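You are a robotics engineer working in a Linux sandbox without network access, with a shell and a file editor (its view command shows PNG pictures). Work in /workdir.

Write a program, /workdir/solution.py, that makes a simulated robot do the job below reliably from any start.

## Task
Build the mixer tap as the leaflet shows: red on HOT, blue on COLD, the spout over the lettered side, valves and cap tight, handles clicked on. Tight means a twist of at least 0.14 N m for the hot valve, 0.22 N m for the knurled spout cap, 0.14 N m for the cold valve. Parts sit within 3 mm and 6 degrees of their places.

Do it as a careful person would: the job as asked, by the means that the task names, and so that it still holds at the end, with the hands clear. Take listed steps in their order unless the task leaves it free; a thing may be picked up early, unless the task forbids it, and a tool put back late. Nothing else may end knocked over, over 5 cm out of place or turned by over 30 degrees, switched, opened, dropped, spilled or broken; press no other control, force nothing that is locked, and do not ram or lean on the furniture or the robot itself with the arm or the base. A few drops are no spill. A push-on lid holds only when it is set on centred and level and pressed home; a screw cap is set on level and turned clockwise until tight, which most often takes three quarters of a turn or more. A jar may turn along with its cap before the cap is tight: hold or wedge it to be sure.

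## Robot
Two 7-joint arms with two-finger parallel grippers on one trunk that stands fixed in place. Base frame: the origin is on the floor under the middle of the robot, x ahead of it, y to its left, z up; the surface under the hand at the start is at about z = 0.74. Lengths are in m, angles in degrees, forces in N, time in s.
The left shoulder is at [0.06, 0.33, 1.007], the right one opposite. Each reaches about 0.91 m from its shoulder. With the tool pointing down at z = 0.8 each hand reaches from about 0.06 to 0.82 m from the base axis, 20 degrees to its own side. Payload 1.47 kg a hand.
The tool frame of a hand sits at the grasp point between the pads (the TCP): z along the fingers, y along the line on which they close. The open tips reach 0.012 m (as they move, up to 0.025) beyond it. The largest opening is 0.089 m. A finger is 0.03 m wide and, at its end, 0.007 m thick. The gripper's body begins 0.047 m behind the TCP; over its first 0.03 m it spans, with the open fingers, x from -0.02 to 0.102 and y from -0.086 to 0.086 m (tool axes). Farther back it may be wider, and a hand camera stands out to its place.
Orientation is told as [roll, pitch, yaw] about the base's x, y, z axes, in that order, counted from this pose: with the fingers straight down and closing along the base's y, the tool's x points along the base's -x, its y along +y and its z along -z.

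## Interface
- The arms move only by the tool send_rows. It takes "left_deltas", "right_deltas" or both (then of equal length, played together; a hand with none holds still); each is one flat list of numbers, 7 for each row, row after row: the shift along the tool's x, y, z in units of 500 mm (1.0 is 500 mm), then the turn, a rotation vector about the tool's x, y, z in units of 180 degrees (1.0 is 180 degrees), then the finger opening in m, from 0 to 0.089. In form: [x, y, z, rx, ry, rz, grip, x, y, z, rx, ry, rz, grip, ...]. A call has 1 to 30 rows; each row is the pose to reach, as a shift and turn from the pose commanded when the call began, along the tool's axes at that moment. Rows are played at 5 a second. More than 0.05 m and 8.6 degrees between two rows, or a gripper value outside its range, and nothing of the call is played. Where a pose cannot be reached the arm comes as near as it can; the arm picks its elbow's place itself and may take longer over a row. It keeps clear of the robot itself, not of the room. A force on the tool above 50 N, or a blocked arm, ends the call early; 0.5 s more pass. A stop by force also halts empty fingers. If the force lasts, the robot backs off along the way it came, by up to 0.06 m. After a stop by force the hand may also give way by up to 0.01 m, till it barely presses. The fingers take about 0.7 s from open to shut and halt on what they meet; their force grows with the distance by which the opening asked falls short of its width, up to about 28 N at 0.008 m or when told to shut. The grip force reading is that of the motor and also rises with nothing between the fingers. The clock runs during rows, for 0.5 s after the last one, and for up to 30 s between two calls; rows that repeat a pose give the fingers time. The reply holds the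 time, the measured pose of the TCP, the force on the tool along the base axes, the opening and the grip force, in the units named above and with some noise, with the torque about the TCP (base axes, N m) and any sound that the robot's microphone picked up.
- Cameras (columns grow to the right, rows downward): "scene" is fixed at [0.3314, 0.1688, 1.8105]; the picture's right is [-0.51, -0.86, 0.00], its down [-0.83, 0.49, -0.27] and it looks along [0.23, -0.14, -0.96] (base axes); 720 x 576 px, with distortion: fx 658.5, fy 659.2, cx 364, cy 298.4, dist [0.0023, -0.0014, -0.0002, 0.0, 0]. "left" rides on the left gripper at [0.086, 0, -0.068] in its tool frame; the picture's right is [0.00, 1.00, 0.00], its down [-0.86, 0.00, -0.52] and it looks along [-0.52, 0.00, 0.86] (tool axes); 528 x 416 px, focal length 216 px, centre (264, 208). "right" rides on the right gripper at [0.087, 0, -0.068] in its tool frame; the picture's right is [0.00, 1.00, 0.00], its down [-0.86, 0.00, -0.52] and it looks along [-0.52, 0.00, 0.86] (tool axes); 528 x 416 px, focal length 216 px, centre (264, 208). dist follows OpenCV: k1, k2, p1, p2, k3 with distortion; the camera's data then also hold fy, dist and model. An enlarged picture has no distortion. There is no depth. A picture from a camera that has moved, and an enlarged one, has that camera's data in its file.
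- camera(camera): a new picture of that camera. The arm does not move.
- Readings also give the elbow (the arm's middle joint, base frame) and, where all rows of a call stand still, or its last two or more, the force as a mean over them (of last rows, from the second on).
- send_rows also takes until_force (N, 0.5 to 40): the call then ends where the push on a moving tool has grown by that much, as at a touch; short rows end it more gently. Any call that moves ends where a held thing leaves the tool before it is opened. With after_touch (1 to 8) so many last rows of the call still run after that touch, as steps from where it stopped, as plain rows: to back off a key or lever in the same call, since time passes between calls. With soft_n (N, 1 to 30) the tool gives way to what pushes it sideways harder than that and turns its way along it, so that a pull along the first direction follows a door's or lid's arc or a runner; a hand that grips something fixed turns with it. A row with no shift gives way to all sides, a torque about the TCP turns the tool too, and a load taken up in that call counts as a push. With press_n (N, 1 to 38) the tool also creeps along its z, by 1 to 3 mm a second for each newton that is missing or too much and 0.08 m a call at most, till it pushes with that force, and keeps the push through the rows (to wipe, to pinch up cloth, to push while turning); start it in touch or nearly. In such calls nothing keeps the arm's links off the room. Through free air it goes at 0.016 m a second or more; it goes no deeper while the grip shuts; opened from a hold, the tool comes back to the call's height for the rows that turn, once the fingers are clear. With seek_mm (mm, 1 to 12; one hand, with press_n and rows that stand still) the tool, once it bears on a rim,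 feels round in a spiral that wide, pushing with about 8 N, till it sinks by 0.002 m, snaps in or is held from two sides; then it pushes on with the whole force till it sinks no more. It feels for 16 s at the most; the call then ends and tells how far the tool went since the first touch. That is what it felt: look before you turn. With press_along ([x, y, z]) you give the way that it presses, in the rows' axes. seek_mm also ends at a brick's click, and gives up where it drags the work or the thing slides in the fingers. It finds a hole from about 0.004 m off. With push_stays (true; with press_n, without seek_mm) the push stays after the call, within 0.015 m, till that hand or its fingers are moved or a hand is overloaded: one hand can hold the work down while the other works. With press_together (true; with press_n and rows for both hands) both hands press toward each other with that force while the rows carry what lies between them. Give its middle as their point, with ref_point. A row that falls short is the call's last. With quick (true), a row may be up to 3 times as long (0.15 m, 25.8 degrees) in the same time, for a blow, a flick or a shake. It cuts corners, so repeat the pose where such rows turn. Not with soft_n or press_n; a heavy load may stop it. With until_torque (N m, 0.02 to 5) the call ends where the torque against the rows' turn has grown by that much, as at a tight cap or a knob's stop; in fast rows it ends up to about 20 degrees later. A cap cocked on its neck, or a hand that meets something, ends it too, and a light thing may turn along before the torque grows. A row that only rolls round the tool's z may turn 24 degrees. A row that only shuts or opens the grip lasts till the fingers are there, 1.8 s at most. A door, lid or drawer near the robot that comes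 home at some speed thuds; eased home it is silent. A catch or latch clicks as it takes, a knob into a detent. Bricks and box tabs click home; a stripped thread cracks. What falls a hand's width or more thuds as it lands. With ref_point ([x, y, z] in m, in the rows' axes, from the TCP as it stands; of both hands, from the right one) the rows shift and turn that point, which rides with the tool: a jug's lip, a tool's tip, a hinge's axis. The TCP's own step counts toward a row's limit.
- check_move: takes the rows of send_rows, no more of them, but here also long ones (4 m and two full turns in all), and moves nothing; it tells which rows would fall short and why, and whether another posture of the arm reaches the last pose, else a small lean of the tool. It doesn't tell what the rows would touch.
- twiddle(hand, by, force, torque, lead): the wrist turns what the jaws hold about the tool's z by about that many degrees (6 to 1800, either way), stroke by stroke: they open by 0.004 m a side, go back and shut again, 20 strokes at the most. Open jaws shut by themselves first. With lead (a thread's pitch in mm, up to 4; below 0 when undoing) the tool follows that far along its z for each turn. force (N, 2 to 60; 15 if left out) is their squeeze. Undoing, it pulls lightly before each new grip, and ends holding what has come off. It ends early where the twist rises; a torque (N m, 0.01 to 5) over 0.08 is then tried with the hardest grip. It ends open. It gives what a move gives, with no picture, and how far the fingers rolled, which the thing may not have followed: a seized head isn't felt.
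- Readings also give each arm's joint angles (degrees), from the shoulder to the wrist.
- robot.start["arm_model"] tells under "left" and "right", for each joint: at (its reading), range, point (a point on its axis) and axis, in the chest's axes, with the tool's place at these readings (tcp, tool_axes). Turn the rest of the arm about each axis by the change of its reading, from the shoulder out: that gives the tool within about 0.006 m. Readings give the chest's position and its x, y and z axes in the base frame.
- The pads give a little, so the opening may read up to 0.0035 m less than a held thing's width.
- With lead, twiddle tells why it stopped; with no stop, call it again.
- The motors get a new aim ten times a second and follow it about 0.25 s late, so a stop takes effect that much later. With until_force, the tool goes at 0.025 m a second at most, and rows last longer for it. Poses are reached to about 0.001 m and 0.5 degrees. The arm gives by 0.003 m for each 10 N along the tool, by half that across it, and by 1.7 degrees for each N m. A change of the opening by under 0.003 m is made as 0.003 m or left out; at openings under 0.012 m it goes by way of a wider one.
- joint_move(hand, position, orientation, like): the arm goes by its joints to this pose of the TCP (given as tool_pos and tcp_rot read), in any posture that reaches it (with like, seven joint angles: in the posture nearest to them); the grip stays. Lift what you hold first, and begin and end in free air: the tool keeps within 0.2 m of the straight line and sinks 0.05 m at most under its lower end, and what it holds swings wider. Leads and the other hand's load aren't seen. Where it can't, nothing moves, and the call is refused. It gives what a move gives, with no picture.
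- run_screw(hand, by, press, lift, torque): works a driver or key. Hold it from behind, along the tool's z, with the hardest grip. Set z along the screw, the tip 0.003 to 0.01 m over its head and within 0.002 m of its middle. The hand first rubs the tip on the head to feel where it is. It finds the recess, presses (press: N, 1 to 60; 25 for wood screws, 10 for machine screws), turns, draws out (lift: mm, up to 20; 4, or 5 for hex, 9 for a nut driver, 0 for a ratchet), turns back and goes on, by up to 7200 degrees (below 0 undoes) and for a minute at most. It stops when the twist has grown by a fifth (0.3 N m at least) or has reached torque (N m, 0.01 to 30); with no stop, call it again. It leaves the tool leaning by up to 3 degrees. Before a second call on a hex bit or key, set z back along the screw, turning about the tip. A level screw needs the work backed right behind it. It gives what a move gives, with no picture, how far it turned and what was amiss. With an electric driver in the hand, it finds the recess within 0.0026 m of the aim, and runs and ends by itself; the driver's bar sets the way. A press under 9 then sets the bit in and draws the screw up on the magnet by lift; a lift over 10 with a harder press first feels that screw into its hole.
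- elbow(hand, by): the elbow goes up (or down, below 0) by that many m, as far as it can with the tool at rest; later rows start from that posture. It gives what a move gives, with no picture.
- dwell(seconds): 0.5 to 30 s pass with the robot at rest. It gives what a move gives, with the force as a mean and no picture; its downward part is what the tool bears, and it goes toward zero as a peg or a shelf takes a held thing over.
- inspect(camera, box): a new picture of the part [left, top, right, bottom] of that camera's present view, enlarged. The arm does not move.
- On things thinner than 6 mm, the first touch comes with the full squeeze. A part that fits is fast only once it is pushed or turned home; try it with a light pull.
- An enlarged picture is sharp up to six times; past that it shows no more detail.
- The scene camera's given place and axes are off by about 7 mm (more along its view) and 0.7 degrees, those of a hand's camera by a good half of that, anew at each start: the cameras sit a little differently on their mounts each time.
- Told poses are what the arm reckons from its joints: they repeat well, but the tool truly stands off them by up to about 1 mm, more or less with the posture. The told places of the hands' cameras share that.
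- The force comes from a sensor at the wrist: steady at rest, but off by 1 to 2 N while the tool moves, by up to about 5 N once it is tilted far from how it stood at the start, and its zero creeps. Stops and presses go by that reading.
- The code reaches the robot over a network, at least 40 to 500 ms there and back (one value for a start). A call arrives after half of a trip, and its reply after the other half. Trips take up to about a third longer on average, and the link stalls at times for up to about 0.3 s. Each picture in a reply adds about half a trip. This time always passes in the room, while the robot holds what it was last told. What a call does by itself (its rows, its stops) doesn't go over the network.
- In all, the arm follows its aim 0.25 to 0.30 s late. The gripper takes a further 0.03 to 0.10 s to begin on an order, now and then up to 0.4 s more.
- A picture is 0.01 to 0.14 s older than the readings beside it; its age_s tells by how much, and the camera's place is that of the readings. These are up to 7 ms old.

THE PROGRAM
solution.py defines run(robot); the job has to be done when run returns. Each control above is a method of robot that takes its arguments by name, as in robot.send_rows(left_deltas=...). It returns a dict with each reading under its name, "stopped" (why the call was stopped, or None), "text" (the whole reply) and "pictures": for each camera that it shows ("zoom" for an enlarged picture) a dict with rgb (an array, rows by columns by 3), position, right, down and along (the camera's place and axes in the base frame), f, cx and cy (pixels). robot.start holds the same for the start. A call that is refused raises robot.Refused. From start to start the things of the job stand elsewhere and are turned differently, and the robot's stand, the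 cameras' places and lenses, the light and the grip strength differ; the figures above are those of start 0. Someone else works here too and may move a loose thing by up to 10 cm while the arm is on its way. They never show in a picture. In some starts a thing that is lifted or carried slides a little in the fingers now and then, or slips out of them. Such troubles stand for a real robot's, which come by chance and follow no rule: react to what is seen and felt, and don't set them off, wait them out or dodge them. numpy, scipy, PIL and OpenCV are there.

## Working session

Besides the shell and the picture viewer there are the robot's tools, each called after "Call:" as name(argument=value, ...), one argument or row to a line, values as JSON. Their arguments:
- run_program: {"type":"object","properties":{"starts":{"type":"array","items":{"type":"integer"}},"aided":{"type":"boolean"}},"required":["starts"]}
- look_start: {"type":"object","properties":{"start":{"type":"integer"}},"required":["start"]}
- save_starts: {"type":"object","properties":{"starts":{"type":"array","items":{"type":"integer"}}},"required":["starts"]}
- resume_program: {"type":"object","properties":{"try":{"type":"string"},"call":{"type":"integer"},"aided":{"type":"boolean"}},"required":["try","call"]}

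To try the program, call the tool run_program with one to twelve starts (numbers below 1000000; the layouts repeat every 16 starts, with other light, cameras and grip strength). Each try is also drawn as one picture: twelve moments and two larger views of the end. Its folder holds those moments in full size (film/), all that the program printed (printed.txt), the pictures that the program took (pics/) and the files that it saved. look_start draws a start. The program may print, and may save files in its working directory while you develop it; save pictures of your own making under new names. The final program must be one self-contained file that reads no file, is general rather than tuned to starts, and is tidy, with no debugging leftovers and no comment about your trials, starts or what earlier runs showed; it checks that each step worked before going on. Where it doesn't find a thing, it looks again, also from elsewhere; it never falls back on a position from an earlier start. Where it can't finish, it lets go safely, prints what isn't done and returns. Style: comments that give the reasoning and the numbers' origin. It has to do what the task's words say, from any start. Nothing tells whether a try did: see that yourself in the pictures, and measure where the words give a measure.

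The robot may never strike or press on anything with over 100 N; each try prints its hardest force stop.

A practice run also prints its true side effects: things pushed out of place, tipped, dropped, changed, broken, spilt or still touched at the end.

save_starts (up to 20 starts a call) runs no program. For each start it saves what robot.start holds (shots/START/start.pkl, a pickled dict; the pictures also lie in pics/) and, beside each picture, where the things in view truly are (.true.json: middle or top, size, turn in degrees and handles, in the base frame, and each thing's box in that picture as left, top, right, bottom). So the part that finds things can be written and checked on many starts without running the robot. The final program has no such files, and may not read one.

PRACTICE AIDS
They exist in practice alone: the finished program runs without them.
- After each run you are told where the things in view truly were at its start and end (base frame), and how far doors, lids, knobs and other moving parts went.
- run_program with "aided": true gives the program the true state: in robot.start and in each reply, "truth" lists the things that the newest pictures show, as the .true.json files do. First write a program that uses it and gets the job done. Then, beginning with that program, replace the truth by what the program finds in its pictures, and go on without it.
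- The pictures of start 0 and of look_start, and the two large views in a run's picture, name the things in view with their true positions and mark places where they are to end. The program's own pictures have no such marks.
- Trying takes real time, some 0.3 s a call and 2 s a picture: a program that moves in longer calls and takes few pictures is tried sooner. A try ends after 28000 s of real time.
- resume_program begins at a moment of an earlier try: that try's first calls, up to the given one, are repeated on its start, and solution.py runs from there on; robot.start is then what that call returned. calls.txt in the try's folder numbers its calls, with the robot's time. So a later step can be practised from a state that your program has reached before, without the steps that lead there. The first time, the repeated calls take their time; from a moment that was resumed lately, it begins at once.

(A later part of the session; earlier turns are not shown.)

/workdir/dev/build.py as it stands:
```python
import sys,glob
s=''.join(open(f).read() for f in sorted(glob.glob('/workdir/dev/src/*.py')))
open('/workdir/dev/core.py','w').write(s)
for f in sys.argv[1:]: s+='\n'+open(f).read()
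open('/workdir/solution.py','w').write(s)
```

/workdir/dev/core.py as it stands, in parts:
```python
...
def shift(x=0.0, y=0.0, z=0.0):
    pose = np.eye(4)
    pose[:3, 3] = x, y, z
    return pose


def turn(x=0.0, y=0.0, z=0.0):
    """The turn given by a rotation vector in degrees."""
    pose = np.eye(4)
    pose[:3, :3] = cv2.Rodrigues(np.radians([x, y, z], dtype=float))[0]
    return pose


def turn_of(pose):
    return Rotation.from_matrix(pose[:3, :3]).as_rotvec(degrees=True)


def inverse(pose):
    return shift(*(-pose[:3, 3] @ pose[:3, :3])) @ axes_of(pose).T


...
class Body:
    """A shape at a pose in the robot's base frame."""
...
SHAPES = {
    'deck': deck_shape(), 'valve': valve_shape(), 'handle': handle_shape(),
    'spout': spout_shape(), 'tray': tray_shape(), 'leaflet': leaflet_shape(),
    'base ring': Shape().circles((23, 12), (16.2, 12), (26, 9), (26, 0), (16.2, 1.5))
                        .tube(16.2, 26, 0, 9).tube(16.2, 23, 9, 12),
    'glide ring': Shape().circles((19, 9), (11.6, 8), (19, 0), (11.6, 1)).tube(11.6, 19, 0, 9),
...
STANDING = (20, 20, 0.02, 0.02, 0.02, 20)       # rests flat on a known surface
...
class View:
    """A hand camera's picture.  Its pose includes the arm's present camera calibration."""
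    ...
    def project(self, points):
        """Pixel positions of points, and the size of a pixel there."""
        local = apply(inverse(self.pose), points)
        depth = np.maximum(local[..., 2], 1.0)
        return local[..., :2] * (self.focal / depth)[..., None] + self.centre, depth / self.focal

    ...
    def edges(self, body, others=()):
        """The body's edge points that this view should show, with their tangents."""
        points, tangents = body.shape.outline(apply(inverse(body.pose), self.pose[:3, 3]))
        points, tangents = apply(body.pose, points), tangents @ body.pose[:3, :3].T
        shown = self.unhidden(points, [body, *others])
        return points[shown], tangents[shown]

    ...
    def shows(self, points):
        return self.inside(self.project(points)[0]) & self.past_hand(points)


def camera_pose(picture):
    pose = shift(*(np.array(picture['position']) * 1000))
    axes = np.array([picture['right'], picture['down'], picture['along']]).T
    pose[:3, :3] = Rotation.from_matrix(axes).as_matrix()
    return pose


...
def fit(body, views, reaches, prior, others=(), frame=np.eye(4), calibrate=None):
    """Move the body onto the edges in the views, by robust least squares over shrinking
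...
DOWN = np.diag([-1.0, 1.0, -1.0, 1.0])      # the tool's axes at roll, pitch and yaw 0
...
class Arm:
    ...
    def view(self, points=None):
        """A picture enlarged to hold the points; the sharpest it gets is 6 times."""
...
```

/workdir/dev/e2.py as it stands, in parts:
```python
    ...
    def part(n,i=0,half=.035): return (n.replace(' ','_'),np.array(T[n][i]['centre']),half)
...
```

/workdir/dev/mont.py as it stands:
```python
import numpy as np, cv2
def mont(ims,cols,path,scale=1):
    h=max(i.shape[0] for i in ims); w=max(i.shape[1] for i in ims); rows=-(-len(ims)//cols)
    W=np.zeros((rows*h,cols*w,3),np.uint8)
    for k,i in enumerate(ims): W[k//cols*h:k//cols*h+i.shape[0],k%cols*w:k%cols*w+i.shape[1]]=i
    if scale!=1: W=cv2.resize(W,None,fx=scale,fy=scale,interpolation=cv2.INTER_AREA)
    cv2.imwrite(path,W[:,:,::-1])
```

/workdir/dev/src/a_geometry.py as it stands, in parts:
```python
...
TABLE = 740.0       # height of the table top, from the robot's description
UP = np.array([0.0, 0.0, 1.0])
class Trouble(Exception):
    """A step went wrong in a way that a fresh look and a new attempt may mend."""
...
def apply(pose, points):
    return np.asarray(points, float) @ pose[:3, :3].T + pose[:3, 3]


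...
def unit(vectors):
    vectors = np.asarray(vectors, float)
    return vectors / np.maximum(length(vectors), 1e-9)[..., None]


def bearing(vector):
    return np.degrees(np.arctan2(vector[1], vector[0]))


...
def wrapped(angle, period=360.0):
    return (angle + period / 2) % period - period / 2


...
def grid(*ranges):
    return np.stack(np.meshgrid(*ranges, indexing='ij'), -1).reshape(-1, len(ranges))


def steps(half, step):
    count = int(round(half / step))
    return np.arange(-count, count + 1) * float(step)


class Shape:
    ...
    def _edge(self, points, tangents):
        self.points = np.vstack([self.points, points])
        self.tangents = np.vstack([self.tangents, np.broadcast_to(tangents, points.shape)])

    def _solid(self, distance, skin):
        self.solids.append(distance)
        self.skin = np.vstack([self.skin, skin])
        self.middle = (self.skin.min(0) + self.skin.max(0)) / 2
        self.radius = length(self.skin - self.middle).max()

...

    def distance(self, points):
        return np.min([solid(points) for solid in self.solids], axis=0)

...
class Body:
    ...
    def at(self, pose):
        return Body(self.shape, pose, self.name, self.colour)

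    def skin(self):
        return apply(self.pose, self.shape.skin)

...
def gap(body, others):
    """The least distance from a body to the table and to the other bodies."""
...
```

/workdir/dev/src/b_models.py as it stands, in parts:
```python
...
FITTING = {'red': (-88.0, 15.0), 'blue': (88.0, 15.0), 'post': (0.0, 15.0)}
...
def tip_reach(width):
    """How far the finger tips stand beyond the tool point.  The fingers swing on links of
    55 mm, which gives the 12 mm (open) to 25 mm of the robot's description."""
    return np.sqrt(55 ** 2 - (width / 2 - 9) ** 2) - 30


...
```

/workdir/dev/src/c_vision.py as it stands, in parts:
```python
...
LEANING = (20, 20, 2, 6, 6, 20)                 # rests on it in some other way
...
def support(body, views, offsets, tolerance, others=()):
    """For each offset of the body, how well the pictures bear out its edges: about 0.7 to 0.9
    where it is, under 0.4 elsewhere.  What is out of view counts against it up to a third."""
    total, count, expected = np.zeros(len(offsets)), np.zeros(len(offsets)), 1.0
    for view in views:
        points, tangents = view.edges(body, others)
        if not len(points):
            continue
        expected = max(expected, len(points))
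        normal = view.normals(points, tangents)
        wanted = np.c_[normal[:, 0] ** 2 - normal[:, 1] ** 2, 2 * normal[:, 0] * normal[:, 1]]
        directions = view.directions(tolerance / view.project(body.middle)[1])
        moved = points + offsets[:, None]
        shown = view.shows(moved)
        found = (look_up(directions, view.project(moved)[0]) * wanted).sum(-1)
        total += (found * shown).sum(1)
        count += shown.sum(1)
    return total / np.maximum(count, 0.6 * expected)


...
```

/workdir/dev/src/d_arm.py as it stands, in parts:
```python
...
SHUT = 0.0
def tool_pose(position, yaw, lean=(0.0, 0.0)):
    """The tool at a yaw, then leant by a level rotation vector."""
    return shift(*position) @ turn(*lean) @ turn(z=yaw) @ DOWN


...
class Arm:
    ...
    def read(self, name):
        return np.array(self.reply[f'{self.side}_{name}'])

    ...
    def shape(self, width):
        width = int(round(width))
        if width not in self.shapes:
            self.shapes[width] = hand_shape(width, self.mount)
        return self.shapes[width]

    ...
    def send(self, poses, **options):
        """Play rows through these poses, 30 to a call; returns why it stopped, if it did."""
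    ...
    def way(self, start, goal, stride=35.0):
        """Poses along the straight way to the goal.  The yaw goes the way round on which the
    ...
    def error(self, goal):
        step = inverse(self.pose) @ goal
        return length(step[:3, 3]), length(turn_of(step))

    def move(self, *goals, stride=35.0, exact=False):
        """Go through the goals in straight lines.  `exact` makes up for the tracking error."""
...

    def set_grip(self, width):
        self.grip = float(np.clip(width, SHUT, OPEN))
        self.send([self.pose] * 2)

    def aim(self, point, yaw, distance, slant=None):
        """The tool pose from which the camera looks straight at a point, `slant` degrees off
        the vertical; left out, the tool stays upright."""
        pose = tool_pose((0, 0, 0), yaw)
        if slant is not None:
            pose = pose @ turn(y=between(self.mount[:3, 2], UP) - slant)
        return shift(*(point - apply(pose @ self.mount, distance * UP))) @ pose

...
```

View /workdir/start0/pics/000_scene.png

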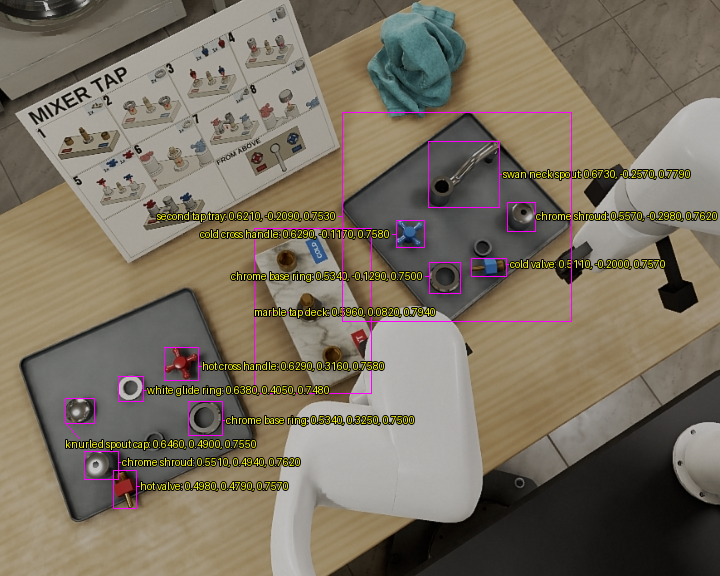

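```bash
cd /workdir && cat dev/e2.py dev/lib0.py && ls runs/004_start0 runs/004_start0/pics | head -30; ls pics; cat runs/004_start0/printed.txt | head -30
```

```text
def run(robot):
    b=B(robot); T={}
    for t in robot.start['truth']: T.setdefault(t['name'],[]).append(t)
    D=[]
    def shot(h,tag,targets,wide=True):
        robot.dwell(seconds=.5)
        if wide: D.append((tag,'wide',h,b.pose(h),robot.camera(camera=h)['pictures'][h]))
        for n,P,half in targets: D.append((tag,n,h,b.pose(h),zoomat(b,h,P,half)))
        print(tag,b.state(h))
    dk=T['marble tap deck'][0]; c=np.array(dk['centre']); Rd=Rz(dk['yaw'])
    def deck(x,y,z): v=Rd@[x,y,0]; return np.array([c[0]+v[0],c[1]+v[1],z])
    tg=[('hot',deck(-.085,.018,.78),.03),('post',deck(0,.018,.81),.05),('cold',deck(.085,.018,.78),.03),('deck',deck(0,0,.78),.14)]
    for yaw,dist,el in [(0,.25,31),(60,.25,31),(90,.22,60),(150,.3,20),(230,.25,31),(270,.22,55),(300,.25,5)]:
        lookat(b,'left',deck(0,0,.8),yaw,dist,el); shot('left',f'deck{yaw}',tg)
    def part(n,i=0,half=.035): return (n.replace(' ','_'),np.array(T[n][i]['centre']),half)
    L=[part('chrome base ring'),part('chrome shroud'),part('white glide ring'),part('hot valve'),part('hot cross handle'),part('knurled spout cap'),('collar',np.array([.543,.414,.75]),.025)]
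    goy(b,'left',[.5,.3,1.0],270)
    for yaw,dist,el in [(270,.22,60),(200,.22,31),(100,.22,55),(45,.2,5)]:
        lookat(b,'left',[.58,.41,.76],yaw,dist,el); shot('left',f'L{yaw}',L)
    goy(b,'left',[.45,.45,1.0],90)
    Rr=[part('chrome base ring',1),part('chrome shroud',1),part('swan neck spout',0,.09),part('cold valve'),part('cold cross handle')]
    for yaw,dist,el in [(-10,.26,65),(-90,.24,50),(-170,.24,31),(-270,.24,50),(-310,.22,5)]:
        lookat(b,'right',[.6,-.22,.77],yaw,dist,el); shot('right',f'R{yaw}',Rr)
    # the grippers, seen by the other hand
    goy(b,'right',[.45,-.2,1.1],-270,-59)
    for yaw,g in [(90,.089),(180,.089),(180,.04),(180,.0)]:
        goy(b,'left',[.45,.1,1.1],yaw,0,g); b.go('left',*b.pose('left'),hold=5)
        print(b.state('left'))
        shot('right',f'grip{yaw}_{g}',[('g',np.array([.45,.1,1.16]),.11)])
        D.append(('lp','','left',b.pose('left'),None))
    pickle.dump(D,open('D.pkl','wb'))
import numpy as np, time, pickle
from scipy.spatial.transform import Rotation as Rot
R0=np.diag([-1.,1,-1])
def rpy(r,p,y): return Rot.from_euler('xyz',[r,p,y],degrees=True).as_matrix()@R0
def torpy(R): return Rot.from_matrix(R@R0).as_euler('xyz',degrees=True)
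class B:
    def __init__(s,robot):
        s.r=robot; s.last=robot.start; s.grip={'left':.089,'right':.089}; s.log=[]
    def pose(s,h): return np.array(s.last[h+'_tool_pos']), rpy(*s.last[h+'_tcp_rot'])
    def rows(s,h,p,R,g=None,step=.04,ang=8,hold=0):
        p0,Rr=s.pose(h)
        d=Rr.T@(np.array(p)-p0); w=Rot.from_matrix(Rr.T@R).as_rotvec(degrees=True)
        n=max(1,int(np.ceil(max(np.linalg.norm(d)/step,np.linalg.norm(w)/ang))))
        if g is not None: s.grip[h]=g
        out=[]
        for i in list(range(1,n+1))+[n]*hold: out+=list(d*i/n/.5)+list(w*i/n/180)+[s.grip[h]]
        return [float(v) for v in out]
    def go(s,h,p,R,g=None,step=.04,ang=8,hold=0,**k):
        while True:
            rows=s.rows(h,p,R,g,step,ang,hold)
            s.last=s.r.send_rows(**{h+'_deltas':rows[:210]},**k)
            if len(rows)<=210 or s.last['stopped']: return s.last
    def state(s,h):
        L=s.last
        return f"t={L['t']} p={L[h+'_tool_pos']} r={L[h+'_tcp_rot']} F={L[h+'_wrist_force']} T={L[h+'_torque']} w={L[h+'_gripper_width']} gf={L[h+'_grasp_force']} q={L[h+'_joint angles']} stop={L['stopped']}"
    def zoom(s,h,P,half,tag=''):
        c=s.r.camera(camera=h)['pictures'][h]
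        v=np.array(P)-c['position']; z=v@c['along']
        u=c['cx']+c['f']*(v@c['right'])/z; w=c['cy']+c['f']*(v@c['down'])/z; m=c['f']*half/z
        r=s.r.inspect(camera=h,box=[int(max(0,u-m)),int(max(0,w-m)),int(min(528,u+m)),int(min(416,w+m))])
        return r
SH={'left':np.array([.06,.33]),'right':np.array([.06,-.33])}
SG={'left':1,'right':-1}
def az(h,p): d=np.array(p[:2])-SH[h]; return np.degrees(np.arctan2(d[1],d[0]))
def Rz(a): return Rot.from_euler('z',a,degrees=True).as_matrix()
def Ry(a): return Rot.from_euler('y',a,degrees=True).as_matrix()
def Rx(a): return Rot.from_euler('x',a,degrees=True).as_matrix()
def goy(b,h,p,yaw,pitch=0,g=None,**k):
    """yaw unwrapped so that joint 7 stays off its ends"""
    def un(y,p): return az(h,p)+SG[h]*((SG[h]*(y-az(h,p)))%360)
    p0,R=b.pose(h); y0=np.degrees(np.arctan2(-R[0,1],R[1,1])); y0=un(y0,p0); y1=un(yaw,p)
    n=int(abs(y1-y0)//150)+1
    for i in range(1,n+1):
        r=b.go(h,p0+(np.array(p)-p0)*i/n,Rz(y0+(y1-y0)*i/n)@Ry(pitch*i/n)@R0,g,hold=1,**k)
    return r
def mount(start,h):
    c=start['pictures'][h]; R=rpy(*start[h+'_tcp_rot']); p=np.array(start[h+'_tool_pos'])
    return R.T@(c['position']-p), R.T@np.array([c['right'],c['down'],c['along']]).T
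def campose(b,h):
    t,M=mount(b.r.start,h); p,R=b.pose(h); return p+R@t,R@M
def zoomat(b,h,P,half):
    C,M=campose(b,h); v=M.T@(np.array(P)-C); f=b.r.start['pictures'][h]['f']
    u=264+f*v[0]/v[2]; w=208+f*v[1]/v[2]; m=max(f*half/v[2],34.7)
    box=[u-m*528/416,w-m,u+m*528/416,w+m]
    return b.r.inspect(camera=h,box=[float(np.clip(x,0,l)) for x,l in zip(box,(528,416,528,416))])['pictures']['zoom']
def lookat(b,h,P,yaw,dist,elev):
    """camera axis through P, from that distance, elev degrees off vertical"""
    t,M=mount(b.r.start,h); a0=np.degrees(np.arctan2(-M[0,2],M[2,2]))
    pitch=-(elev-a0); R=Rz(yaw)@Ry(pitch)@R0
    C=np.array(P)-dist*(R@M[:,2]); 
    return goy(b,h,C-R@t,yaw,pitch)
runs/004_start0:
D.pkl
calls.txt
film
film.png
pics
printed.txt
solution.py

runs/004_start0/pics:
000_left.json
000_left.png
000_right.json
000_right.png
000_scene.json
000_scene.png
003_left.json
003_left.png
004_zoom.json
004_zoom.png
005_zoom.json
005_zoom.png
006_zoom.json
006_zoom.png
007_zoom.json
007_zoom.png
011_left.json
011_left.png
012_zoom.json
012_zoom.png
a.png
b.png
c.png
h0.png
h1.png
m0.png
m1.png
m2.png
m3.png
deck0 t=2.1 p=[0.553, 0.0818, 0.9459] r=[0.0, 0.1, 0.1] F=[-0.1, 0.0, -0.1] T=[0.01, 0.0, -0.01] w=0.0888 gf=0.1 q=[34.7, 16.9, -9.1, 99.2, 3.0, 64.3, -155.2] stop=None
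deck60 t=7.9 p=[0.5752, 0.0447, 0.947] r=[0.3, 0.1, 60.1] F=[0.0, 0.0, 0.2] T=[0.01, 0.0, 0.0] w=0.0888 gf=0.2 q=[42.7, 25.0, -17.2, 88.1, 7.8, 68.3, -95.9] stop=None
deck90 t=13.4 p=[0.5955, -0.0009, 0.893] r=[-0.3, -28.7, 89.6] F=[0.1, -0.1, 0.0] T=[0.04, 0.01, 0.02] w=0.0888 gf=0.1 q=[50.2, 58.6, -24.1, 44.7, -3.4, 95.6, -56.3] stop=None
deck150 t=19.3 p=[0.6232, 0.0668, 0.9986] r=[0.0, 10.9, 150.5] F=[-0.2, 0.1, 0.0] T=[-0.02, -0.02, 0.0] w=0.0888 gf=0.1 q=[51.4, 23.5, -33.1, 88.0, 16.0, 61.8, -14.2] stop=None
deck230 t=25.6 p=[0.6236, 0.1153, 0.9464] r=[0.1, 0.1, -130.1] F=[0.1, 0.3, 0.3] T=[-0.04, 0.03, 0.0] w=0.0888 gf=0.1 q=[53.9, 34.2, -45.2, 83.4, 24.7, 72.4, 56.2] stop=None
deck270 t=31.0 p=[0.5958, 0.1553, 0.8998] r=[0.3, -24.0, -90.2] F=[0.1, 0.5, 0.0] T=[-0.07, 0.02, -0.02] w=0.0888 gf=0.2 q=[50.1, 26.1, -46.6, 105.2, 49.0, 63.2, 71.0] stop=None
deck300 t=36.7 p=[0.6082, 0.0657, 0.9461] r=[-0.7, 23.3, -61.9] F=[0.4, 0.1, -0.1] T=[0.02, 0.08, 0.03] w=0.0888 gf=0.1 q=[39.3, 66.4, -47.0, 21.9, 27.2, 116.1, 137.0] stop=None
L270 t=45.1 p=[0.5787, 0.4934, 0.8535] r=[-0.2, -28.5, -89.7] F=[-0.2, 0.0, 0.3] T=[0.01, -0.02, 0.0] w=0.0888 gf=0.1 q=[106.8, -49.0, -119.6, 95.6, -15.6, 67.2, 77.9] stop=None
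L200 t=52.4 p=[0.6061, 0.4188, 0.8812] r=[0.0, 0.0, -160.1] F=[0.0, -0.1, -0.1] T=[0.02, 0.0, -0.01] w=0.0888 gf=0.1 q=[115.8, -43.1, -110.7, 101.8, -43.9, 67.4, 38.7] stop=None
L100 t=60.3 p=[0.5931, 0.3373, 0.8595] r=[-0.2, -23.7, 100.3] F=[0.0, 0.0, -0.2] T=[0.03, 0.01, 0.0] w=0.0888 gf=0.1 q=[134.9, -49.2, -109.0, 100.1, -64.9, 87.7, -36.4] stop=None
L45 t=67.6 p=[0.6016, 0.4311, 0.8605] r=[-0.2, 26.1, 44.7] F=[-0.4, -0.2, -0.5] T=[0.0, -0.02, -0.01] w=0.0888 gf=0.0 q=[122.8, -72.6, -98.4, 72.2, -48.4, 101.1, -120.1] stop=None
R-10 t=76.7 p=[0.4754, -0.1986, 0.8721] r=[-0.1, -33.7, -10.2] F=[0.4, -0.9, 0.5] T=[0.14, 0.08, 0.06] w=0.0888 gf=0.1 q=[62.2, -10.8, -44.3, 150.0, -75.1, 22.8, -85.8] stop=None
R-90 t=83.5 p=[0.5997, -0.1385, 0.8887] r=[0.3, -18.7, -89.9] F=[-0.4, 0.0, -0.3] T=[0.0, -0.06, 0.01] w=0.0888 gf=0.1 q=[53.8, 34.7, -36.1, 89.8, 2.3, 67.8, -69.4] stop=None
R-170 t=90.2 p=[0.6368, -0.2143, 0.9081] r=[0.0, 0.0, -170.1] F=[-0.4, -0.1, -0.3] T=[0.01, -0.05, 0.0] w=0.0888 gf=0.1 q=[48.6, 34.4, -47.9, 91.5, 27.3, 66.5, -15.4] stop=None
R-270 t=97.3 p=[0.6005, -0.3001, 0.8886] r=[-0.1, -18.9, 90.1] F=[-0.2, 0.2, 0.0] T=[-0.02, -0.03, -0.01] w=0.0888 gf=0.1 q=[46.2, 33.4, -60.6, 104.1, 50.6, 71.7, 56.4] stop=None
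R-310 t=103.4 p=[0.6185, -0.1974, 0.89] r=[0.0, 26.3, 50.2] F=[-1.1, 0.2, -0.7] T=[-0.05, -0.12, 0.06] w=0.0888 gf=0.1 q=[51.0, 62.5, -65.6, 61.9, 33.2, 99.6, 126.2] stop=None
t=115.3 p=[0.4512, 0.1008, 1.1012] r=[-0.2, 0.0, 90.3] F=[-0.2, -0.3, 0.0] T=[0.04, -0.03, -0.01] w=0.0888 gf=0.1 q=[107.6, -15.0, -67.4, 99.7, -14.0, 86.1, -47.8] stop=None
grip90_0.089 t=115.3 p=[0.4497, -0.1996, 1.1005] r=[-0.4, -59.1, 90.0] F=[0.0, 0.4, 0.6] T=[-0.12, 0.0, 0.0] w=0.0888 gf=0.1 q=[116.2, 21.0, -136.4, 124.2, 66.8, 101.8, 60.2] stop=None
t=122.8 p=[0.45, 0.0992, 1.0998] r=[0.0, 0.1, 179.7] F=[-0.1, -0.1, -0.3] T=[0.02, -0.01, 0.0] w=0.0888 gf=0.0 q=[90.3, -8.6, -54.8, 100.3, -7.1, 84.7, 36.2] stop=None
grip180_0.089 t=122.8 p=[0.4496, -0.1997, 1.1005] r=[-0.4, -59.1, 90.0] F=[0.1, 0.5, 0.6] T=[-0.11, 0.01, 0.01] w=0.0888 gf=0.0 q=[116.2, 21.0, -136.4, 124.2, 66.8, 101.8, 60.2] stop=None
t=128.0 p=[0.4497, 0.1009, 1.1] r=[0.0, 0.1, -179.8] F=[0.0, -0.1, -0.2] T=[0.01, 0.0, 0.0] w=0.0399 gf=0.1 q=[90.0, -8.9, -54.5, 100.5, -7.3, 84.7, 36.7] stop=None
grip180_0.04 t=128.0 p=[0.4496, -0.1997, 1.1005] r=[-0.4, -59.1, 90.0] F=[0.0, 0.4, 0.6] T=[-0.11, 0.01, 0.0] w=0.0888 gf=0.1 q=[116.2, 21.0, -136.4, 124.2, 66.8, 101.8, 60.2] stop=None
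t=133.1 p=[0.4501, 0.0996, 1.0998] r=[0.0, 0.1, -179.8] F=[0.2, 0.2, -0.1] T=[-0.03, 0.03, 0.0] w=0.0 gf=22.3 q=[90.1, -8.6, -54.6, 100.3, -7.1, 84.7, 36.6] stop=None
grip180_0.0 t=133.1 p=[0.4496, -0.1997, 1.1005] r=[-0.4, -59.1, 90.0] F=[0.1, 0.5, 0.7] T=[-0.13, 0.01, 0.02] w=0.0888 gf=0.1 q=[116.2, 21.0, -136.4, 124.2, 66.8, 101.8, 60.2] stop=None
```

```bash
cd /workdir && cat runs/004_start0/calls.txt | head -12 && cat runs/004_start0/pics/004_zoom.json && cat > dev/off.py <<'EOF'
import sys,pickle,time
sys.path.insert(0,'/workdir/dev')
from core import *
from mont import mont
class FakeRobot:
    def __init__(s,start): s.start=start
def load_start(n): return pickle.load(open(f'/workdir/shots/{n}/start.pkl','rb'))
def mkview(arm,pic,width=89):
    pose=camera_pose(pic)@inverse(arm.mount)
    arm.reply=dict(arm.reply)
    arm.reply[arm.side+'_tool_pos']=pose[:3,3]/1000
    arm.reply[arm.side+'_tcp_rot']=Rotation.from_matrix((pose@DOWN)[:3,:3]).as_euler('xyz',degrees=True)
    arm.reply[arm.side+'_gripper_width']=width/1000
    return View(pic,arm)
def draw(view,bodies,others=(),scale=1):
    im=cv2.resize(view.rgb,None,fx=scale,fy=scale,interpolation=cv2.INTER_CUBIC) if scale!=1 else view.rgb.copy()
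    im=np.ascontiguousarray(im)
    for b in bodies:
        p,t=view.edges(b,[o for o in others if o is not b])
        if not len(p): continue
        sh=view.shows(p)
        for (u,v),s in zip((view.project(p)[0]+.5)*scale-.5,sh):
            if abs(u)<3000 and abs(v)<3000: cv2.circle(im,(int(round(u*16)),int(round(v*16))),18,(0,255,0) if s else (255,0,255),-1,cv2.LINE_AA,4)
    return im
def fmt(P): return 't'+str(np.round(P[:3,3],2))+' r'+str(np.round(turn_of(P),2))
EOF
cat > dev/t1.py <<'EOF'
from off import *
D=pickle.load(open('/workdir/runs/004_start0/D.pkl','rb'))
rb=FakeRobot(load_start(0)); A={s:Arm(rb,s) for s in ('left','right')}
t=time.time()
V=[mkview(A[h],pic) for tag,n,h,pose,pic in D if tag.startswith('deck') and n in('hot','post','cold')]
W=[mkview(A[h],pic) for tag,n,h,pose,pic in D if tag.startswith('deck') and n in('deck',)]
deck=Body(SHAPES['deck'],shift(596,82,740)@turn(z=-5),'deck')
d=fit(deck,W,(8,5,3,2,1.5),STANDING,calibrate=A['left']); print(fmt(d.pose),fmt(A['left'].correction),time.time()-t)
d=fit(d,V+W,(2,1,1,.7),STANDING,calibrate=A['left']); print(fmt(d.pose),fmt(A['left'].correction),time.time()-t)
mont([draw(v,[d]) for v in W[:4]+V[:5]],3,'/workdir/pics/a.png',.9)
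EOF
cd dev && python3 t1.py
```

```text
1 2.1 s send_rows
2 3.4 s dwell
3 3.6 s camera
4 4.0 s inspect
5 4.4 s inspect
6 4.8 s inspect
7 5.1 s inspect
8 7.9 s send_rows
9 9.1 s dwell
10 9.4 s camera
11 9.7 s inspect
12 10.1 s inspect
{"position": [0.4669, 0.0824, 1.014], "right": [-0.0006, 1.0, -0.0021], "down": [0.8561, 0.0016, 0.5169], "along": [0.5169, -0.0015, -0.8561], "f": 1295.6, "cx": 116.5, "cy": 677.9, "age_s": 0.136}t[595.89  80.93 739.99] r[ 0.   -0.   -5.11] t[3.15 1.81 8.79] r[-0.2  -0.09 -0.49] 0.7541940212249756
t[595.87  80.94 739.95] r[-0.05 -0.02 -5.26] t[3.38 1.36 9.04] r[-0.29 -0.15 -0.36] 2.4790165424346924
```

View /workdir/pics/a.png

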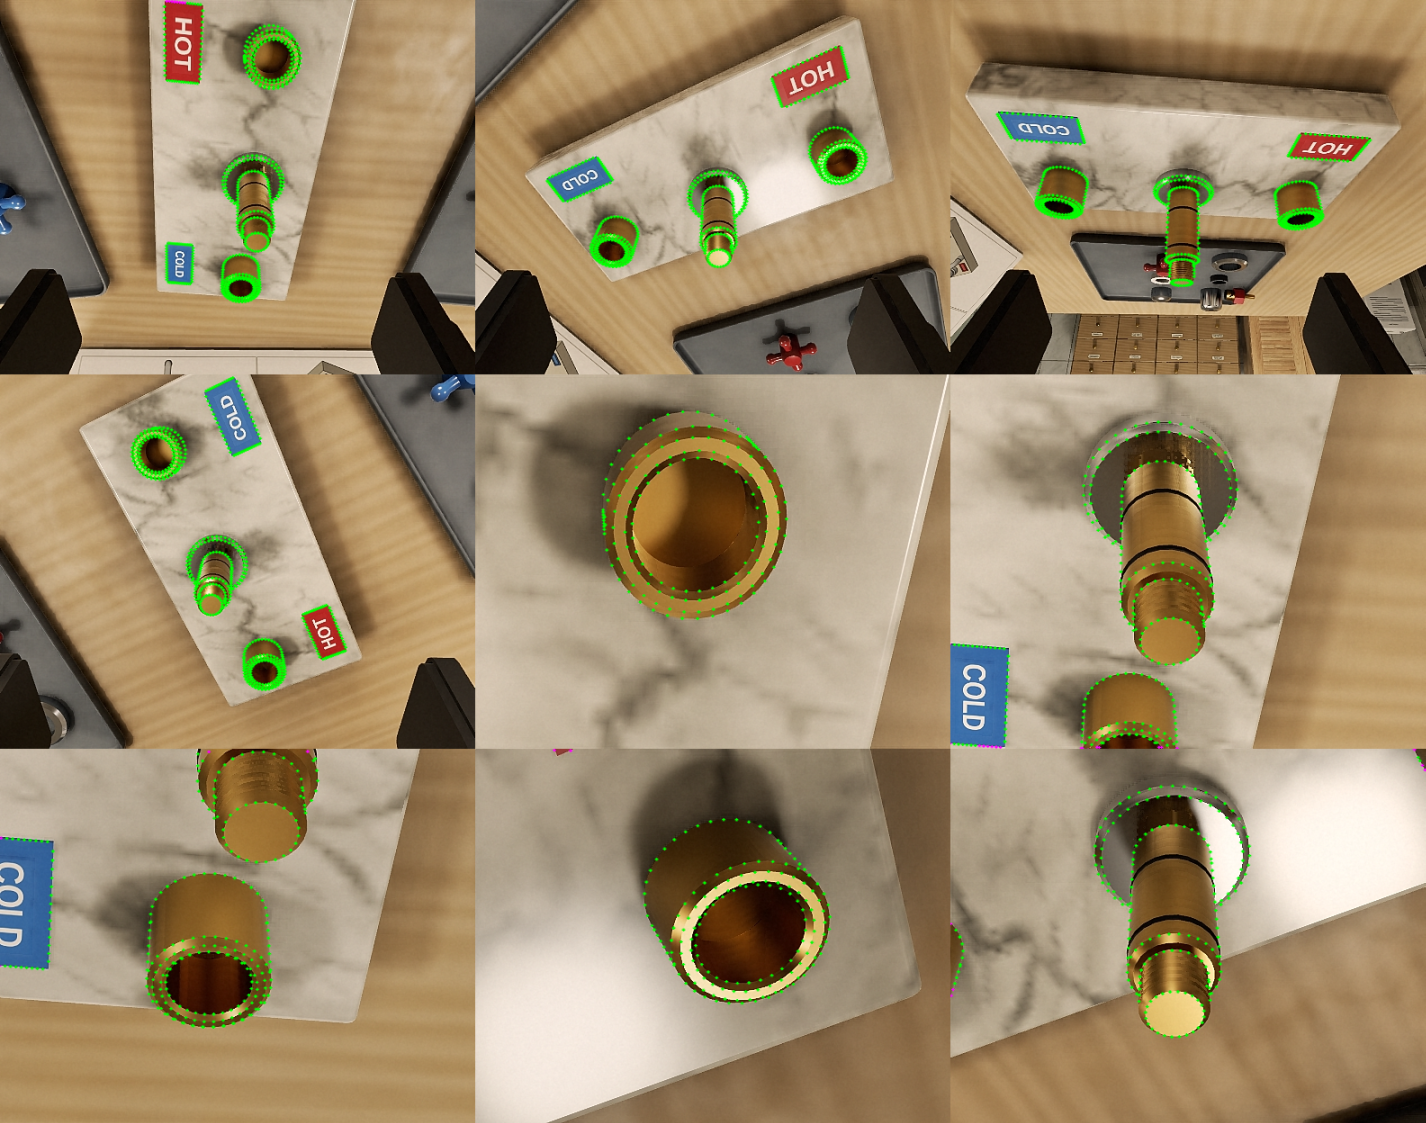

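```bash
cd /workdir && df -h /workdir | tail -1 && python3 - <<'EOF'
import re
p='dev/src/a_geometry.py'
s=open(p).read()
s=s.replace('''    def distance(self, points):
        return np.min(''','''    def add(self, other, pose):
        """Take in another shape that sits at a pose on this one."""
        back = inverse(pose)
        self._edge(apply(pose, other.points), other.tangents @ pose[:3, :3].T)
        self.rods += [(apply(pose, core), pose[:3, :3] @ axis, r) for core, axis, r in other.rods]
        self.balls += [(apply(pose, centre), r) for centre, r in other.balls]
        self._solid(lambda p: other.distance(apply(back, p)), apply(pose, other.skin))
        return self

    def distance(self, points):
        return np.min(''')
open(p,'w').write(s)
p='dev/src/d_arm.py'
s=open(p).read()
s=s.replace('''    def set_grip(self, width):''','''    def feel(self, goal, force):
        """Go slowly towards the goal till something pushes back; returns the mm still to go."""
        self.send(self.way(self.pose, goal, 4.0) + [goal], until_force=force)
        return self.error(goal)[0]

    def set_grip(self, width):''')
open(p,'w').write(s)
EOF
cat > dev/src/e_plan.py <<'EOF'

# ------------------------------------------------------------------ planning

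# Where the pads take a part: its width there, and from where to where along its axis.
WAIST = {'base ring': (52, 0, 9), 'glide ring': (38, 0, 9), 'shroud': (41, 8, 30),
         'cap': (38, 1, 17), 'spout': (38, 12, 44), 'handle': (57, 14, 22), 'valve': (26, 17, 33)}
# The turn about its axis after which a part looks the same; the others are round.
PERIOD = {'valve': 60, 'handle': 90, 'spout': 360}


class Hold:
    """A way to grip a part: the tool's pose in the part's frame, and the width between the pads."""

    def __init__(self, pose, width, spare=7.0):
        self.pose, self.width, self.spare = pose, width, spare

    @property
    def opening(self):
        return self.width + 2 * self.spare


def hold_for(part, axes, width, span, floors):
    """The hold with these tool axes that has most of the waist between the pads while the
    finger tips stay above the floors, each an upward direction and a height along it."""
    middle = np.mean(span) * UP
    across, deep = grid(steps(13, 1), np.arange(-4, 24, 0.5)).T     # the waist's middle on the pad
    origins = middle - np.c_[across, 0 * deep, tip_reach(width) - deep] @ axes[:3, :3].T
    corners = grid((-15, 15), (-width / 2 - 7, width / 2 + 7), [tip_reach(width)]) @ axes[:3, :3].T
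    along = np.linspace(-0.5, 0.5, 17)[:, None] * np.ptp(span)
    share = ((np.abs(across + along * axes[2, 0]) < 14.5) & (deep > along * axes[2, 2])).mean(0)
    merit = share - 0.012 * np.abs(across) - 0.004 * np.abs(deep - 9)
    for up, height in floors:
        merit[origins @ up + (corners @ up).min() < height] = -1
    best = merit.argmax()
    return Hold(shift(*origins[best]) @ axes, width) if merit[best] > 0.3 else None


def holds(part, lean, stood):
    """Holds with the pads beside the part's axis and the tool leant about the line on which
    they close.  `stood` says that the part will be set down on its foot."""
    width, *span = WAIST[part.name]
    up = part.pose[2, :3]
    # The tips keep 2 mm off whatever the part rests on; a valve sinks into its seat by 16 mm.
    floors = [(up, (part.shape.skin @ up).min() + 2.0)]
    if part.tilt < 30:
        floors = [(UP, 18.5 if part.name == 'valve' else 2.0)]
        spins = {'valve': np.arange(0, 360, 60), 'handle': np.arange(0, 360, 90),
                 'spout': (0, 180)}.get(part.name, np.arange(0, 360, 15))
        frames = [turn(z=spin) for spin in spins]
    else:
        floors += [(UP, 2.0)] * stood
        side = unit(np.cross(UP, up))
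        frames = [np.eye(4), np.eye(4)]
        for frame, y in zip(frames, (side, -side)):
            frame[:3, :3] = np.c_[np.cross(y, up), y, up]
        if part.name == 'valve':
            width = 30      # it lies on a flat, so the pads meet two corners
    found = (hold_for(part, frame @ turn(y=lean) @ DOWN, width, span, floors) for frame in frames)
    return [hold for hold in found if hold]


def room(arm, tool, widths, others):
    """How well the hand fits at a pose: 0 is no more than just, 1 is ample.  The finger tips
    are meant to come near the floor, so the wider margin is asked of a hand raised by 6 mm."""
    ease = arm.ease(tool), arm.ease(shift(z=35) @ tool) + 0.05
    if min(ease) < 0:
        return min(ease)
    low = min(gap(Body(arm.shape(width), tool), others) for width in widths)
    if low < 0.8:
        return (low - 0.8) / 10
    raised = gap(Body(arm.shape(max(widths)), shift(z=6) @ tool), others)
    return min(*ease, (low - 0.8) / 0.8, (raised - 0.8) / 6.5, 1.0)


def route(arm, goal, others, held=None):
    """The lowest way up, across and down to the goal on which the hand and its load stay
    clear; failing that, one by way of the free air in front of the shoulder."""
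    start, hand = arm.pose, arm.shape(max(arm.width, arm.grip))

    def clearance(pose):
        least = gap(Body(hand, pose), others)
        return min(least, gap(held.at(pose @ inverse(start) @ held.pose), others)) if held else least

    wanted = min(15.0, clearance(start) + 3, clearance(goal) + 3)
    for detour in (False, True):
        for rise in (0, 15, 30, 50, 75, 100, 140):
            level = max(start[2, 3], goal[2, 3]) + rise
            corners = [shift(z=level - pose[2, 3]) @ pose for pose in (start, goal)]
            if detour:
                middle = (corners[0][:3, 3] + corners[1][:3, 3]) / 2
                out = unit((middle - arm.shoulder) * (1, 1, 0))
                middle[:2] = (arm.shoulder + 450 * out)[:2]
                corners.insert(1, tool_pose(middle, bearing(out) + 180))
            poses = [p for a, b in zip(corners, corners[1:]) for p in arm.way(a, b, 20)]
            if (all(arm.ease(pose) > -0.1 for pose in poses[:-1])
                    and all(clearance(pose) > wanted - 4 for pose in poses[::-1])):
                return corners + [goal]
    raise Trouble(f'no free way for the {arm.side} arm')
EOF
cat > dev/aid.py <<'EOF'
# ---- development helpers (not part of the final program)
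import pickle, time, traceback
class Recorder:
    def __init__(s, robot):
        s.r=robot; s.Refused=robot.Refused; s.start=robot.start; s.log=[]; s.last=robot.start
    def __getattr__(s,name):
        def call(**k):
            r=getattr(s.r,name)(**k)
            d=dict(r); d['pictures']={c:{a:b for a,b in p.items() if a!='rgb'} for c,p in r.get('pictures',{}).items()}
            s.log.append((name,k,d))
            if 'left_tool_pos' in r: s.last=r
            return r
        return call
    def dump(s):
        pickle.dump((s.start,s.log),open('log.pkl','wb'))
def fmt(P): return 't'+str(np.round(P[:3,3],2).tolist())+' r'+str(np.round(turn_of(P),1).tolist())
def state(arm,tag=''):
    L,h=arm.reply,arm.side
    extra=[l for l in L['text'].split('\n') if 'sound' in l or 'hear' in l]
    print(f"#{len(getattr(arm.robot,'log',[]))} {tag} t={L['t']} p={np.round(arm.pose[:3,3],1).tolist()} r={L[h+'_tcp_rot']} F={L[h+'_wrist_force']} T={L[h+'_torque']} w={arm.width:.1f} gf={L[h+'_grasp_force']} stop={L['stopped']}",*extra)
def truth_bodies(truth):
    out=[]
    for t in truth:
        n=t['name']; c=np.array(t['centre'])*1000; yaw=t['yaw']; tilt=t['tilt']; foot=t['foot_top_z'][0]*1000
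        colour='red' if n.startswith('hot') else 'blue' if n.startswith('cold') else None
        key=[k for k in ('deck','base ring','shroud','glide ring','neck spout','valve','handle','cap','tray','leaflet') if n.endswith(k)]
        if not key: continue
        k=key[0].replace('neck ','')
        if k=='valve' and tilt>20: P=shift(*c)@turn(z=yaw-90)@turn(y=tilt)@turn(z=90)@shift(z=-28)
        elif k=='spout': P=shift(c[0],c[1],foot)@turn(z=yaw-90)@shift(x=-55)
        elif k=='leaflet':
            P=shift(c[0],c[1],TABLE)@turn(z=wrapped(yaw+90,180))@shift(x=-72)
        else: P=shift(c[0],c[1],foot)@turn(z=yaw)
        out.append(Body(SHAPES[k],P,k,colour))
    return out
EOF
cat > dev/x1.py <<'EOF'
def run(robot):
    robot=Recorder(robot)
    try: go(robot)
    except Exception: traceback.print_exc()
    finally: robot.dump()
def go(robot):
    L=Arm(robot,'left'); B=truth_bodies(robot.start['truth'])
    deck=[b for b in B if b.name=='deck'][0]; B.remove(deck)
    print([(b.name,b.colour) for b in B])
    def others(*no): return [deck]+[b for b in B if b not in no]
    def around(body,m=8):
        lo,hi=body.shape.skin.min(0)-m,body.shape.skin.max(0)+m
        return apply(body.pose,grid(*zip(lo,hi)))
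    def travel(goal,held=None,exact=False):
        L.move(*route(L,goal,others(held),held),exact=exact)
    # calibrate
    az=bearing(deck.middle-L.shoulder); V=[]
    for dy,dist in ((70,300),(160,235),(250,270)):
        travel(L.aim(deck.middle,az+dy,dist))
        V.append(L.view(around(deck)))
        for k in FITTING: V.append(L.view(apply(deck.pose,grid((-30,30),(-30,30),(33,70 if k!='post' else 110))+[*FITTING[k],0])))
    deck=fit(deck,V[::4],(8,5,3,2,1.5),STANDING,calibrate=L); deck=fit(deck,V,(2,1,1,.7),STANDING,calibrate=L)
    print('deck',fmt(deck.pose),'corr',fmt(L.correction))
    # tip reach
    for w in (89,66,52,38,26,0):
        L.grip=w; travel(tool_pose((400,200,790),180)); L.set_grip(w); L.feel(tool_pose((400,200,745),180),3); state(L,f'touch w={w} model {tip_reach(w):.1f}')
        L.reply=robot.dwell(seconds=.5); state(L,'  rest'); L.move(tool_pose((400,200,790),180))
    def pick(part,hold):
        L.grip=hold.opening
        travel(shift(z=55)@part.pose@hold.pose)
        v=L.view(around(part,12)); lying=part.tilt>30
        p=fit(part,[v],(4,3,2,1,.7),LEANING if lying else STANDING,others(part))
        print('seen',part.name,fmt(inverse(part.pose)@p.pose),support(p,[v],np.zeros((1,3)),.8,others(part))); part.pose=p.pose
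        tool=part.pose@hold.pose
        L.move(shift(z=25)@tool,exact=True); print('left to go',L.feel(tool,5)); state(L,'down')
        L.set_grip(SHUT); state(L,'shut')
        inhand=inverse(L.pose)@part.pose
        for z in (0,30):
            if z: L.move(shift(z=z)@L.pose,stride=10); state(L,'up')
            part.pose=L.pose@inhand
            v=L.view(around(part)); p=fit(part,[v],(3,2,1,.7),(3,3,3,3,8,8),[v.hand],L.pose)
            print('in hand',fmt(inverse(L.pose)@p.pose),'expected',fmt(inhand),support(p,[v],np.zeros((1,3)),.8,[v.hand]))
        part.pose=p.pose
    def best(part,goals,leans,stood=True):
        t=time.time(); out=[]
        for lean in leans:
            for h in holds(part,lean,stood):
                a=room(L,part.pose@h.pose,(h.width,h.opening),others(part))
                if a<0: continue
                for g in goals:
                    b=room(L,g@h.pose,(h.width,h.width+8),others(part))
                    out.append((min(a,b)+.1*(a+b),lean,h,g))
        out.sort(key=lambda o:-o[0]); print('plans',len(out),[(round(o[0],2),o[1]) for o in out[:5]],time.time()-t)
        return out[0][2:]
    def seat(k,z): return deck.pose@shift(*FITTING[k],z)
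    def put(part,goal,entry,k=None,over=1.5,force=6):
        nonlocal deck
        inhand=inverse(L.pose)@part.pose
        travel(shift(z=entry+12)@goal@inverse(inhand),part,exact=True); part.pose=L.pose@inhand
        if k:
            v=L.view(np.vstack([around(part),apply(seat(k,33),grid((-30,30),(-30,30),(0,)))]))
            p=fit(part,[v],(3,2,1,.7),(3,3,3,3,8,8),[v.hand],L.pose); print('in hand',fmt(inverse(L.pose)@p.pose)); inhand=inverse(L.pose)@p.pose
            d=fit(deck,[v],(3,2,1,.7),(20,20,.02,.02,.02,.2),[p]); 
            delta=(d.pose@shift(*FITTING[k],0))[:3,3]-seat(k,0)[:3,3]; print('fitting moved',delta.round(2)); goal=shift(*delta)@goal
        L.move(shift(z=entry+4)@goal@inverse(inhand),exact=True); state(L,'above')
        print('left to go',L.feel(shift(z=-over)@goal@inverse(inhand),force)); state(L,'set')
        part.pose=L.pose@inhand; print('foot at',fmt(inverse(goal)@part.pose))
        L.reply=robot.dwell(seconds=.5); state(L,'rest')
    def release(part,w):
        L.set_grip(w); state(L,'open'); L.move(shift(z=55)@L.pose,stride=15)
        v=L.view(around(part)); p=fit(part,[v],(3,2,1,.7),(3,3,3,3,3,20),others(part))
        print('after',fmt(inverse(deck.pose)@p.pose),support(p,[v],np.zeros((1,3)),.8,others(part))); part.pose=p.pose
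    ring=max([b for b in B if b.name=='base ring'],key=lambda b:b.pose[1,3])
    h,g=best(ring,[seat('red',33)@turn(z=a) for a in range(0,360,60)],[0]); pick(ring,h); put(ring,g,25,'red'); release(ring,66)
    valve=[b for b in B if b.name=='valve' and b.colour=='red'][0]
    goals=[shift(400,250,TABLE)@turn(z=a) for a in range(0,360,20)]
    h,g=best(valve,goals,[-20,-25,-30,-35,-40,20,25,30,35,40,55,60,65,-55,-60,-65]); pick(valve,h); put(valve,g,5); release(valve,50)
    h,g=best(valve,[seat('red',42)@turn(z=a) for a in range(0,360,60)],[0]); pick(valve,h); put(valve,g,16,'red')
    L.view(around(valve,25))
    for stroke in range(8):
        for i in range(4):
            L.send([L.pose@turn(z=a) for a in (5,10,15,20,25,30)],until_torque=.2,press_n=5); state(L,f'turn {stroke}.{i}')
            if L.reply['stopped']: break
        if L.reply['stopped']: break
        L.set_grip(40); L.send([L.pose@turn(z=-a) for a in range(20,121,20)]); L.set_grip(SHUT); state(L,'regrip')
    for i in range(4):
        L.send([L.pose@turn(z=a) for a in (1,2)]); state(L,'more')
        if abs(L.read('torque')[2])>.35: break
    print(L.reply['text'])
    valve.pose=seat('red',42); release(valve,44)
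EOF
python3 dev/build.py dev/aid.py dev/x1.py && python3 -c "
import json;print(json.load(open('shots/0/pics/000_scene.true.json'))['things'][0])"
```

```text
/dev/vda        252G  1.6G   80G   2% /
{'name': 'marble tap deck', 'centre': [0.596, 0.082, 0.794], 'size': [0.25, 0.12, 0.108], 'yaw': -5.0, 'tilt': 0, 'foot_top_z': [0.74, 0.848], 'box': [254, 228, 371, 393]}
```

Call:
run_program(
  starts=[0],
  aided=true,
)

```text
start 0: the program ran to its end; ended at 243 s after 146 calls; force stops 0; side effects: none; picture: runs/005_start0/film.png
truly, at the start (base frame, m): marble tap deck middle [0.596, 0.082, 0.794], turned -5.0 degrees; chrome base ring middle [0.534, 0.325, 0.75], turned -96.0 degrees; chrome shroud middle [0.551, 0.494, 0.762], turned -96.0 degrees; chrome base ring middle [0.534, -0.129, 0.75], turned -82.0 degrees; chrome shroud middle [0.557, -0.298, 0.762], turned -82.0 degrees; white glide ring middle [0.638, 0.405, 0.748], turned -96.0 degrees; swan neck spout middle [0.673, -0.257, 0.779], turned 8.0 degrees; hot valve middle [0.498, 0.479, 0.757], turned -96.0 degrees; hot cross handle middle [0.629, 0.316, 0.758], turned -96.0 degrees; cold valve middle [0.511, -0.2, 0.757], turned 156.0 degrees; cold cross handle middle [0.629, -0.117, 0.758], turned -82.0 degrees; knurled spout cap middle [0.646, 0.49, 0.755], turned -96.0 degrees; second tap tray middle [0.621, -0.209, 0.753], turned -82.0 degrees
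truly, at the end (base frame, m): marble tap deck middle [0.596, 0.082, 0.794], turned -5.0 degrees; chrome base ring middle [0.51, 0.104, 0.779], turned 55.0 degrees; chrome shroud middle [0.551, 0.494, 0.762], turned -96.0 degrees; chrome base ring middle [0.534, -0.129, 0.75], turned -82.0 degrees; chrome shroud middle [0.557, -0.298, 0.762], turned -82.0 degrees; white glide ring middle [0.638, 0.405, 0.748], turned -96.0 degrees; swan neck spout middle [0.673, -0.257, 0.779], turned 8.0 degrees; hot valve middle [0.509, 0.104, 0.813], turned -99.0 degrees; hot cross handle middle [0.629, 0.316, 0.758], turned -96.0 degrees; cold valve middle [0.511, -0.2, 0.757], turned 156.0 degrees; cold cross handle middle [0.629, -0.117, 0.758], turned -82.0 degrees; knurled spout cap middle [0.646, 0.49, 0.755], turned -96.0 degrees; first tap tray middle [0.618, 0.407, 0.747], turned -96.0 degrees; second tap tray middle [0.621, -0.209, 0.753], turned -82.0 degrees; mixer tap leaflet middle [0.931, 0.109, 0.873], turned -89.0 degrees
 stop=None
#131 regrip t=220.3 p=[509.1, 103.5, 823.4] r=[-0.2, 0.0, 54.3] F=[-2.4, 1.4, 0.6] T=[0.02, 0.0, -0.01] w=29.2 gf=27.7 stop=None
#132 turn 3.0 t=222.3 p=[509.0, 103.6, 823.3] r=[-0.2, 0.1, 24.3] F=[-4.4, 2.4, 5.2] T=[-0.01, 0.0, 0.03] w=29.2 gf=27.7 stop=None
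#133 turn 3.1 t=224.3 p=[509.0, 103.8, 823.2] r=[-0.2, 0.1, -5.6] F=[-4.2, 2.9, 5.1] T=[0.01, -0.03, 0.02] w=29.2 gf=28.6 stop=None
#134 turn 3.2 t=226.3 p=[509.1, 103.9, 823.0] r=[-0.2, 0.1, -35.8] F=[-3.4, 3.5, 5.1] T=[-0.06, 0.01, 0.03] w=29.2 gf=27.4 stop=None
#135 turn 3.3 t=228.3 p=[509.0, 104.2, 823.0] r=[-0.1, -0.1, -65.9] F=[-3.1, 0.9, 3.7] T=[0.1, 0.17, 0.02] w=29.2 gf=27.4 stop=None
#138 regrip t=233.5 p=[509.3, 103.7, 821.6] r=[0.1, 0.0, 54.2] F=[-2.4, 1.1, 0.6] T=[0.04, -0.02, 0.0] w=29.2 gf=27.6 stop=None
#139 turn 4.0 t=234.8 p=[509.3, 103.7, 821.7] r=[0.1, 0.0, 46.9] F=[-1.4, 0.8, 0.1] T=[0.0, -0.04, -0.02] w=29.2 gf=28.1 stop=stopped in row 4 (left hand): the torque grew by the amount asked; the commanded pose is now the measured one
#140 more t=236.0 p=[509.3, 103.7, 821.7] r=[0.0, 0.0, 44.9] F=[-0.2, -0.5, 0.4] T=[0.07, 0.02, 0.08] w=29.2 gf=27.3 stop=None
#141 more t=237.2 p=[509.3, 103.7, 821.7] r=[0.0, 0.0, 43.1] F=[0.0, -0.2, 0.1] T=[0.02, 0.01, 0.09] w=29.2 gf=27.7 stop=None
#142 more t=238.4 p=[509.3, 103.7, 821.7] r=[0.0, 0.0, 41.1] F=[-0.2, -0.3, 0.0] T=[0.04, -0.02, 0.14] w=29.2 gf=28.0 stop=None
#143 more t=239.6 p=[509.3, 103.7, 821.7] r=[0.0, 0.0, 39.1] F=[-0.4, -0.5, 0.4] T=[0.07, -0.08, 0.12] w=29.2 gf=28.1 stop=None
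t: 239.6
left_tool_pos: [0.5093, 0.1037, 0.8217]
left_tcp_rot: [0.0, 0.0, 39.1]
left_wrist_force: [-0.4, -0.5, 0.4]
left_torque: [0.07, -0.08, 0.12]
left_gripper_width: 0.0292
left_grasp_force: 28.1
left_joint angles: [-40.0, 56.2, 79.6, 115.2, -61.7, 68.1, -74.5]
left_elbow: [0.284, 0.4501, 1.162]
right_tool_pos: [0.4077, -0.2192, 1.0675]
right_tcp_rot: [0.0, 0.0, 0.0]
right_wrist_force: [-0.3, -0.2, -0.1]
right_torque: [0.04, -0.05, 0.0]
right_gripper_width: 0.0888
right_grasp_force: 0.0
right_joint angles: [77.9, -35.0, -44.5, 121.1, -23.8, 85.8, -139.2]
right_elbow: [0.067, -0.4721, 1.269]
left joints allow a turn about the tool's z of: [100.0, -280.0]
chest position: [-0.0002, 0.0001, 1.0071]
chest axes: [[1.0, 0.0, 0.0], [0.0, 1.0, 0.0], [0.0, 0.0, 1.0]]
#144 open t=241.0 p=[509.3, 103.7, 821.6] r=[0.0, 0.0, 38.9] F=[-0.3, -0.4, 0.4] T=[0.07, -0.04, 0.0] w=43.7 gf=0.0 stop=None
after t[-88.44, 15.11, 45.18] r[-0.2, 0.1, -3.8] [0.69312186]
```

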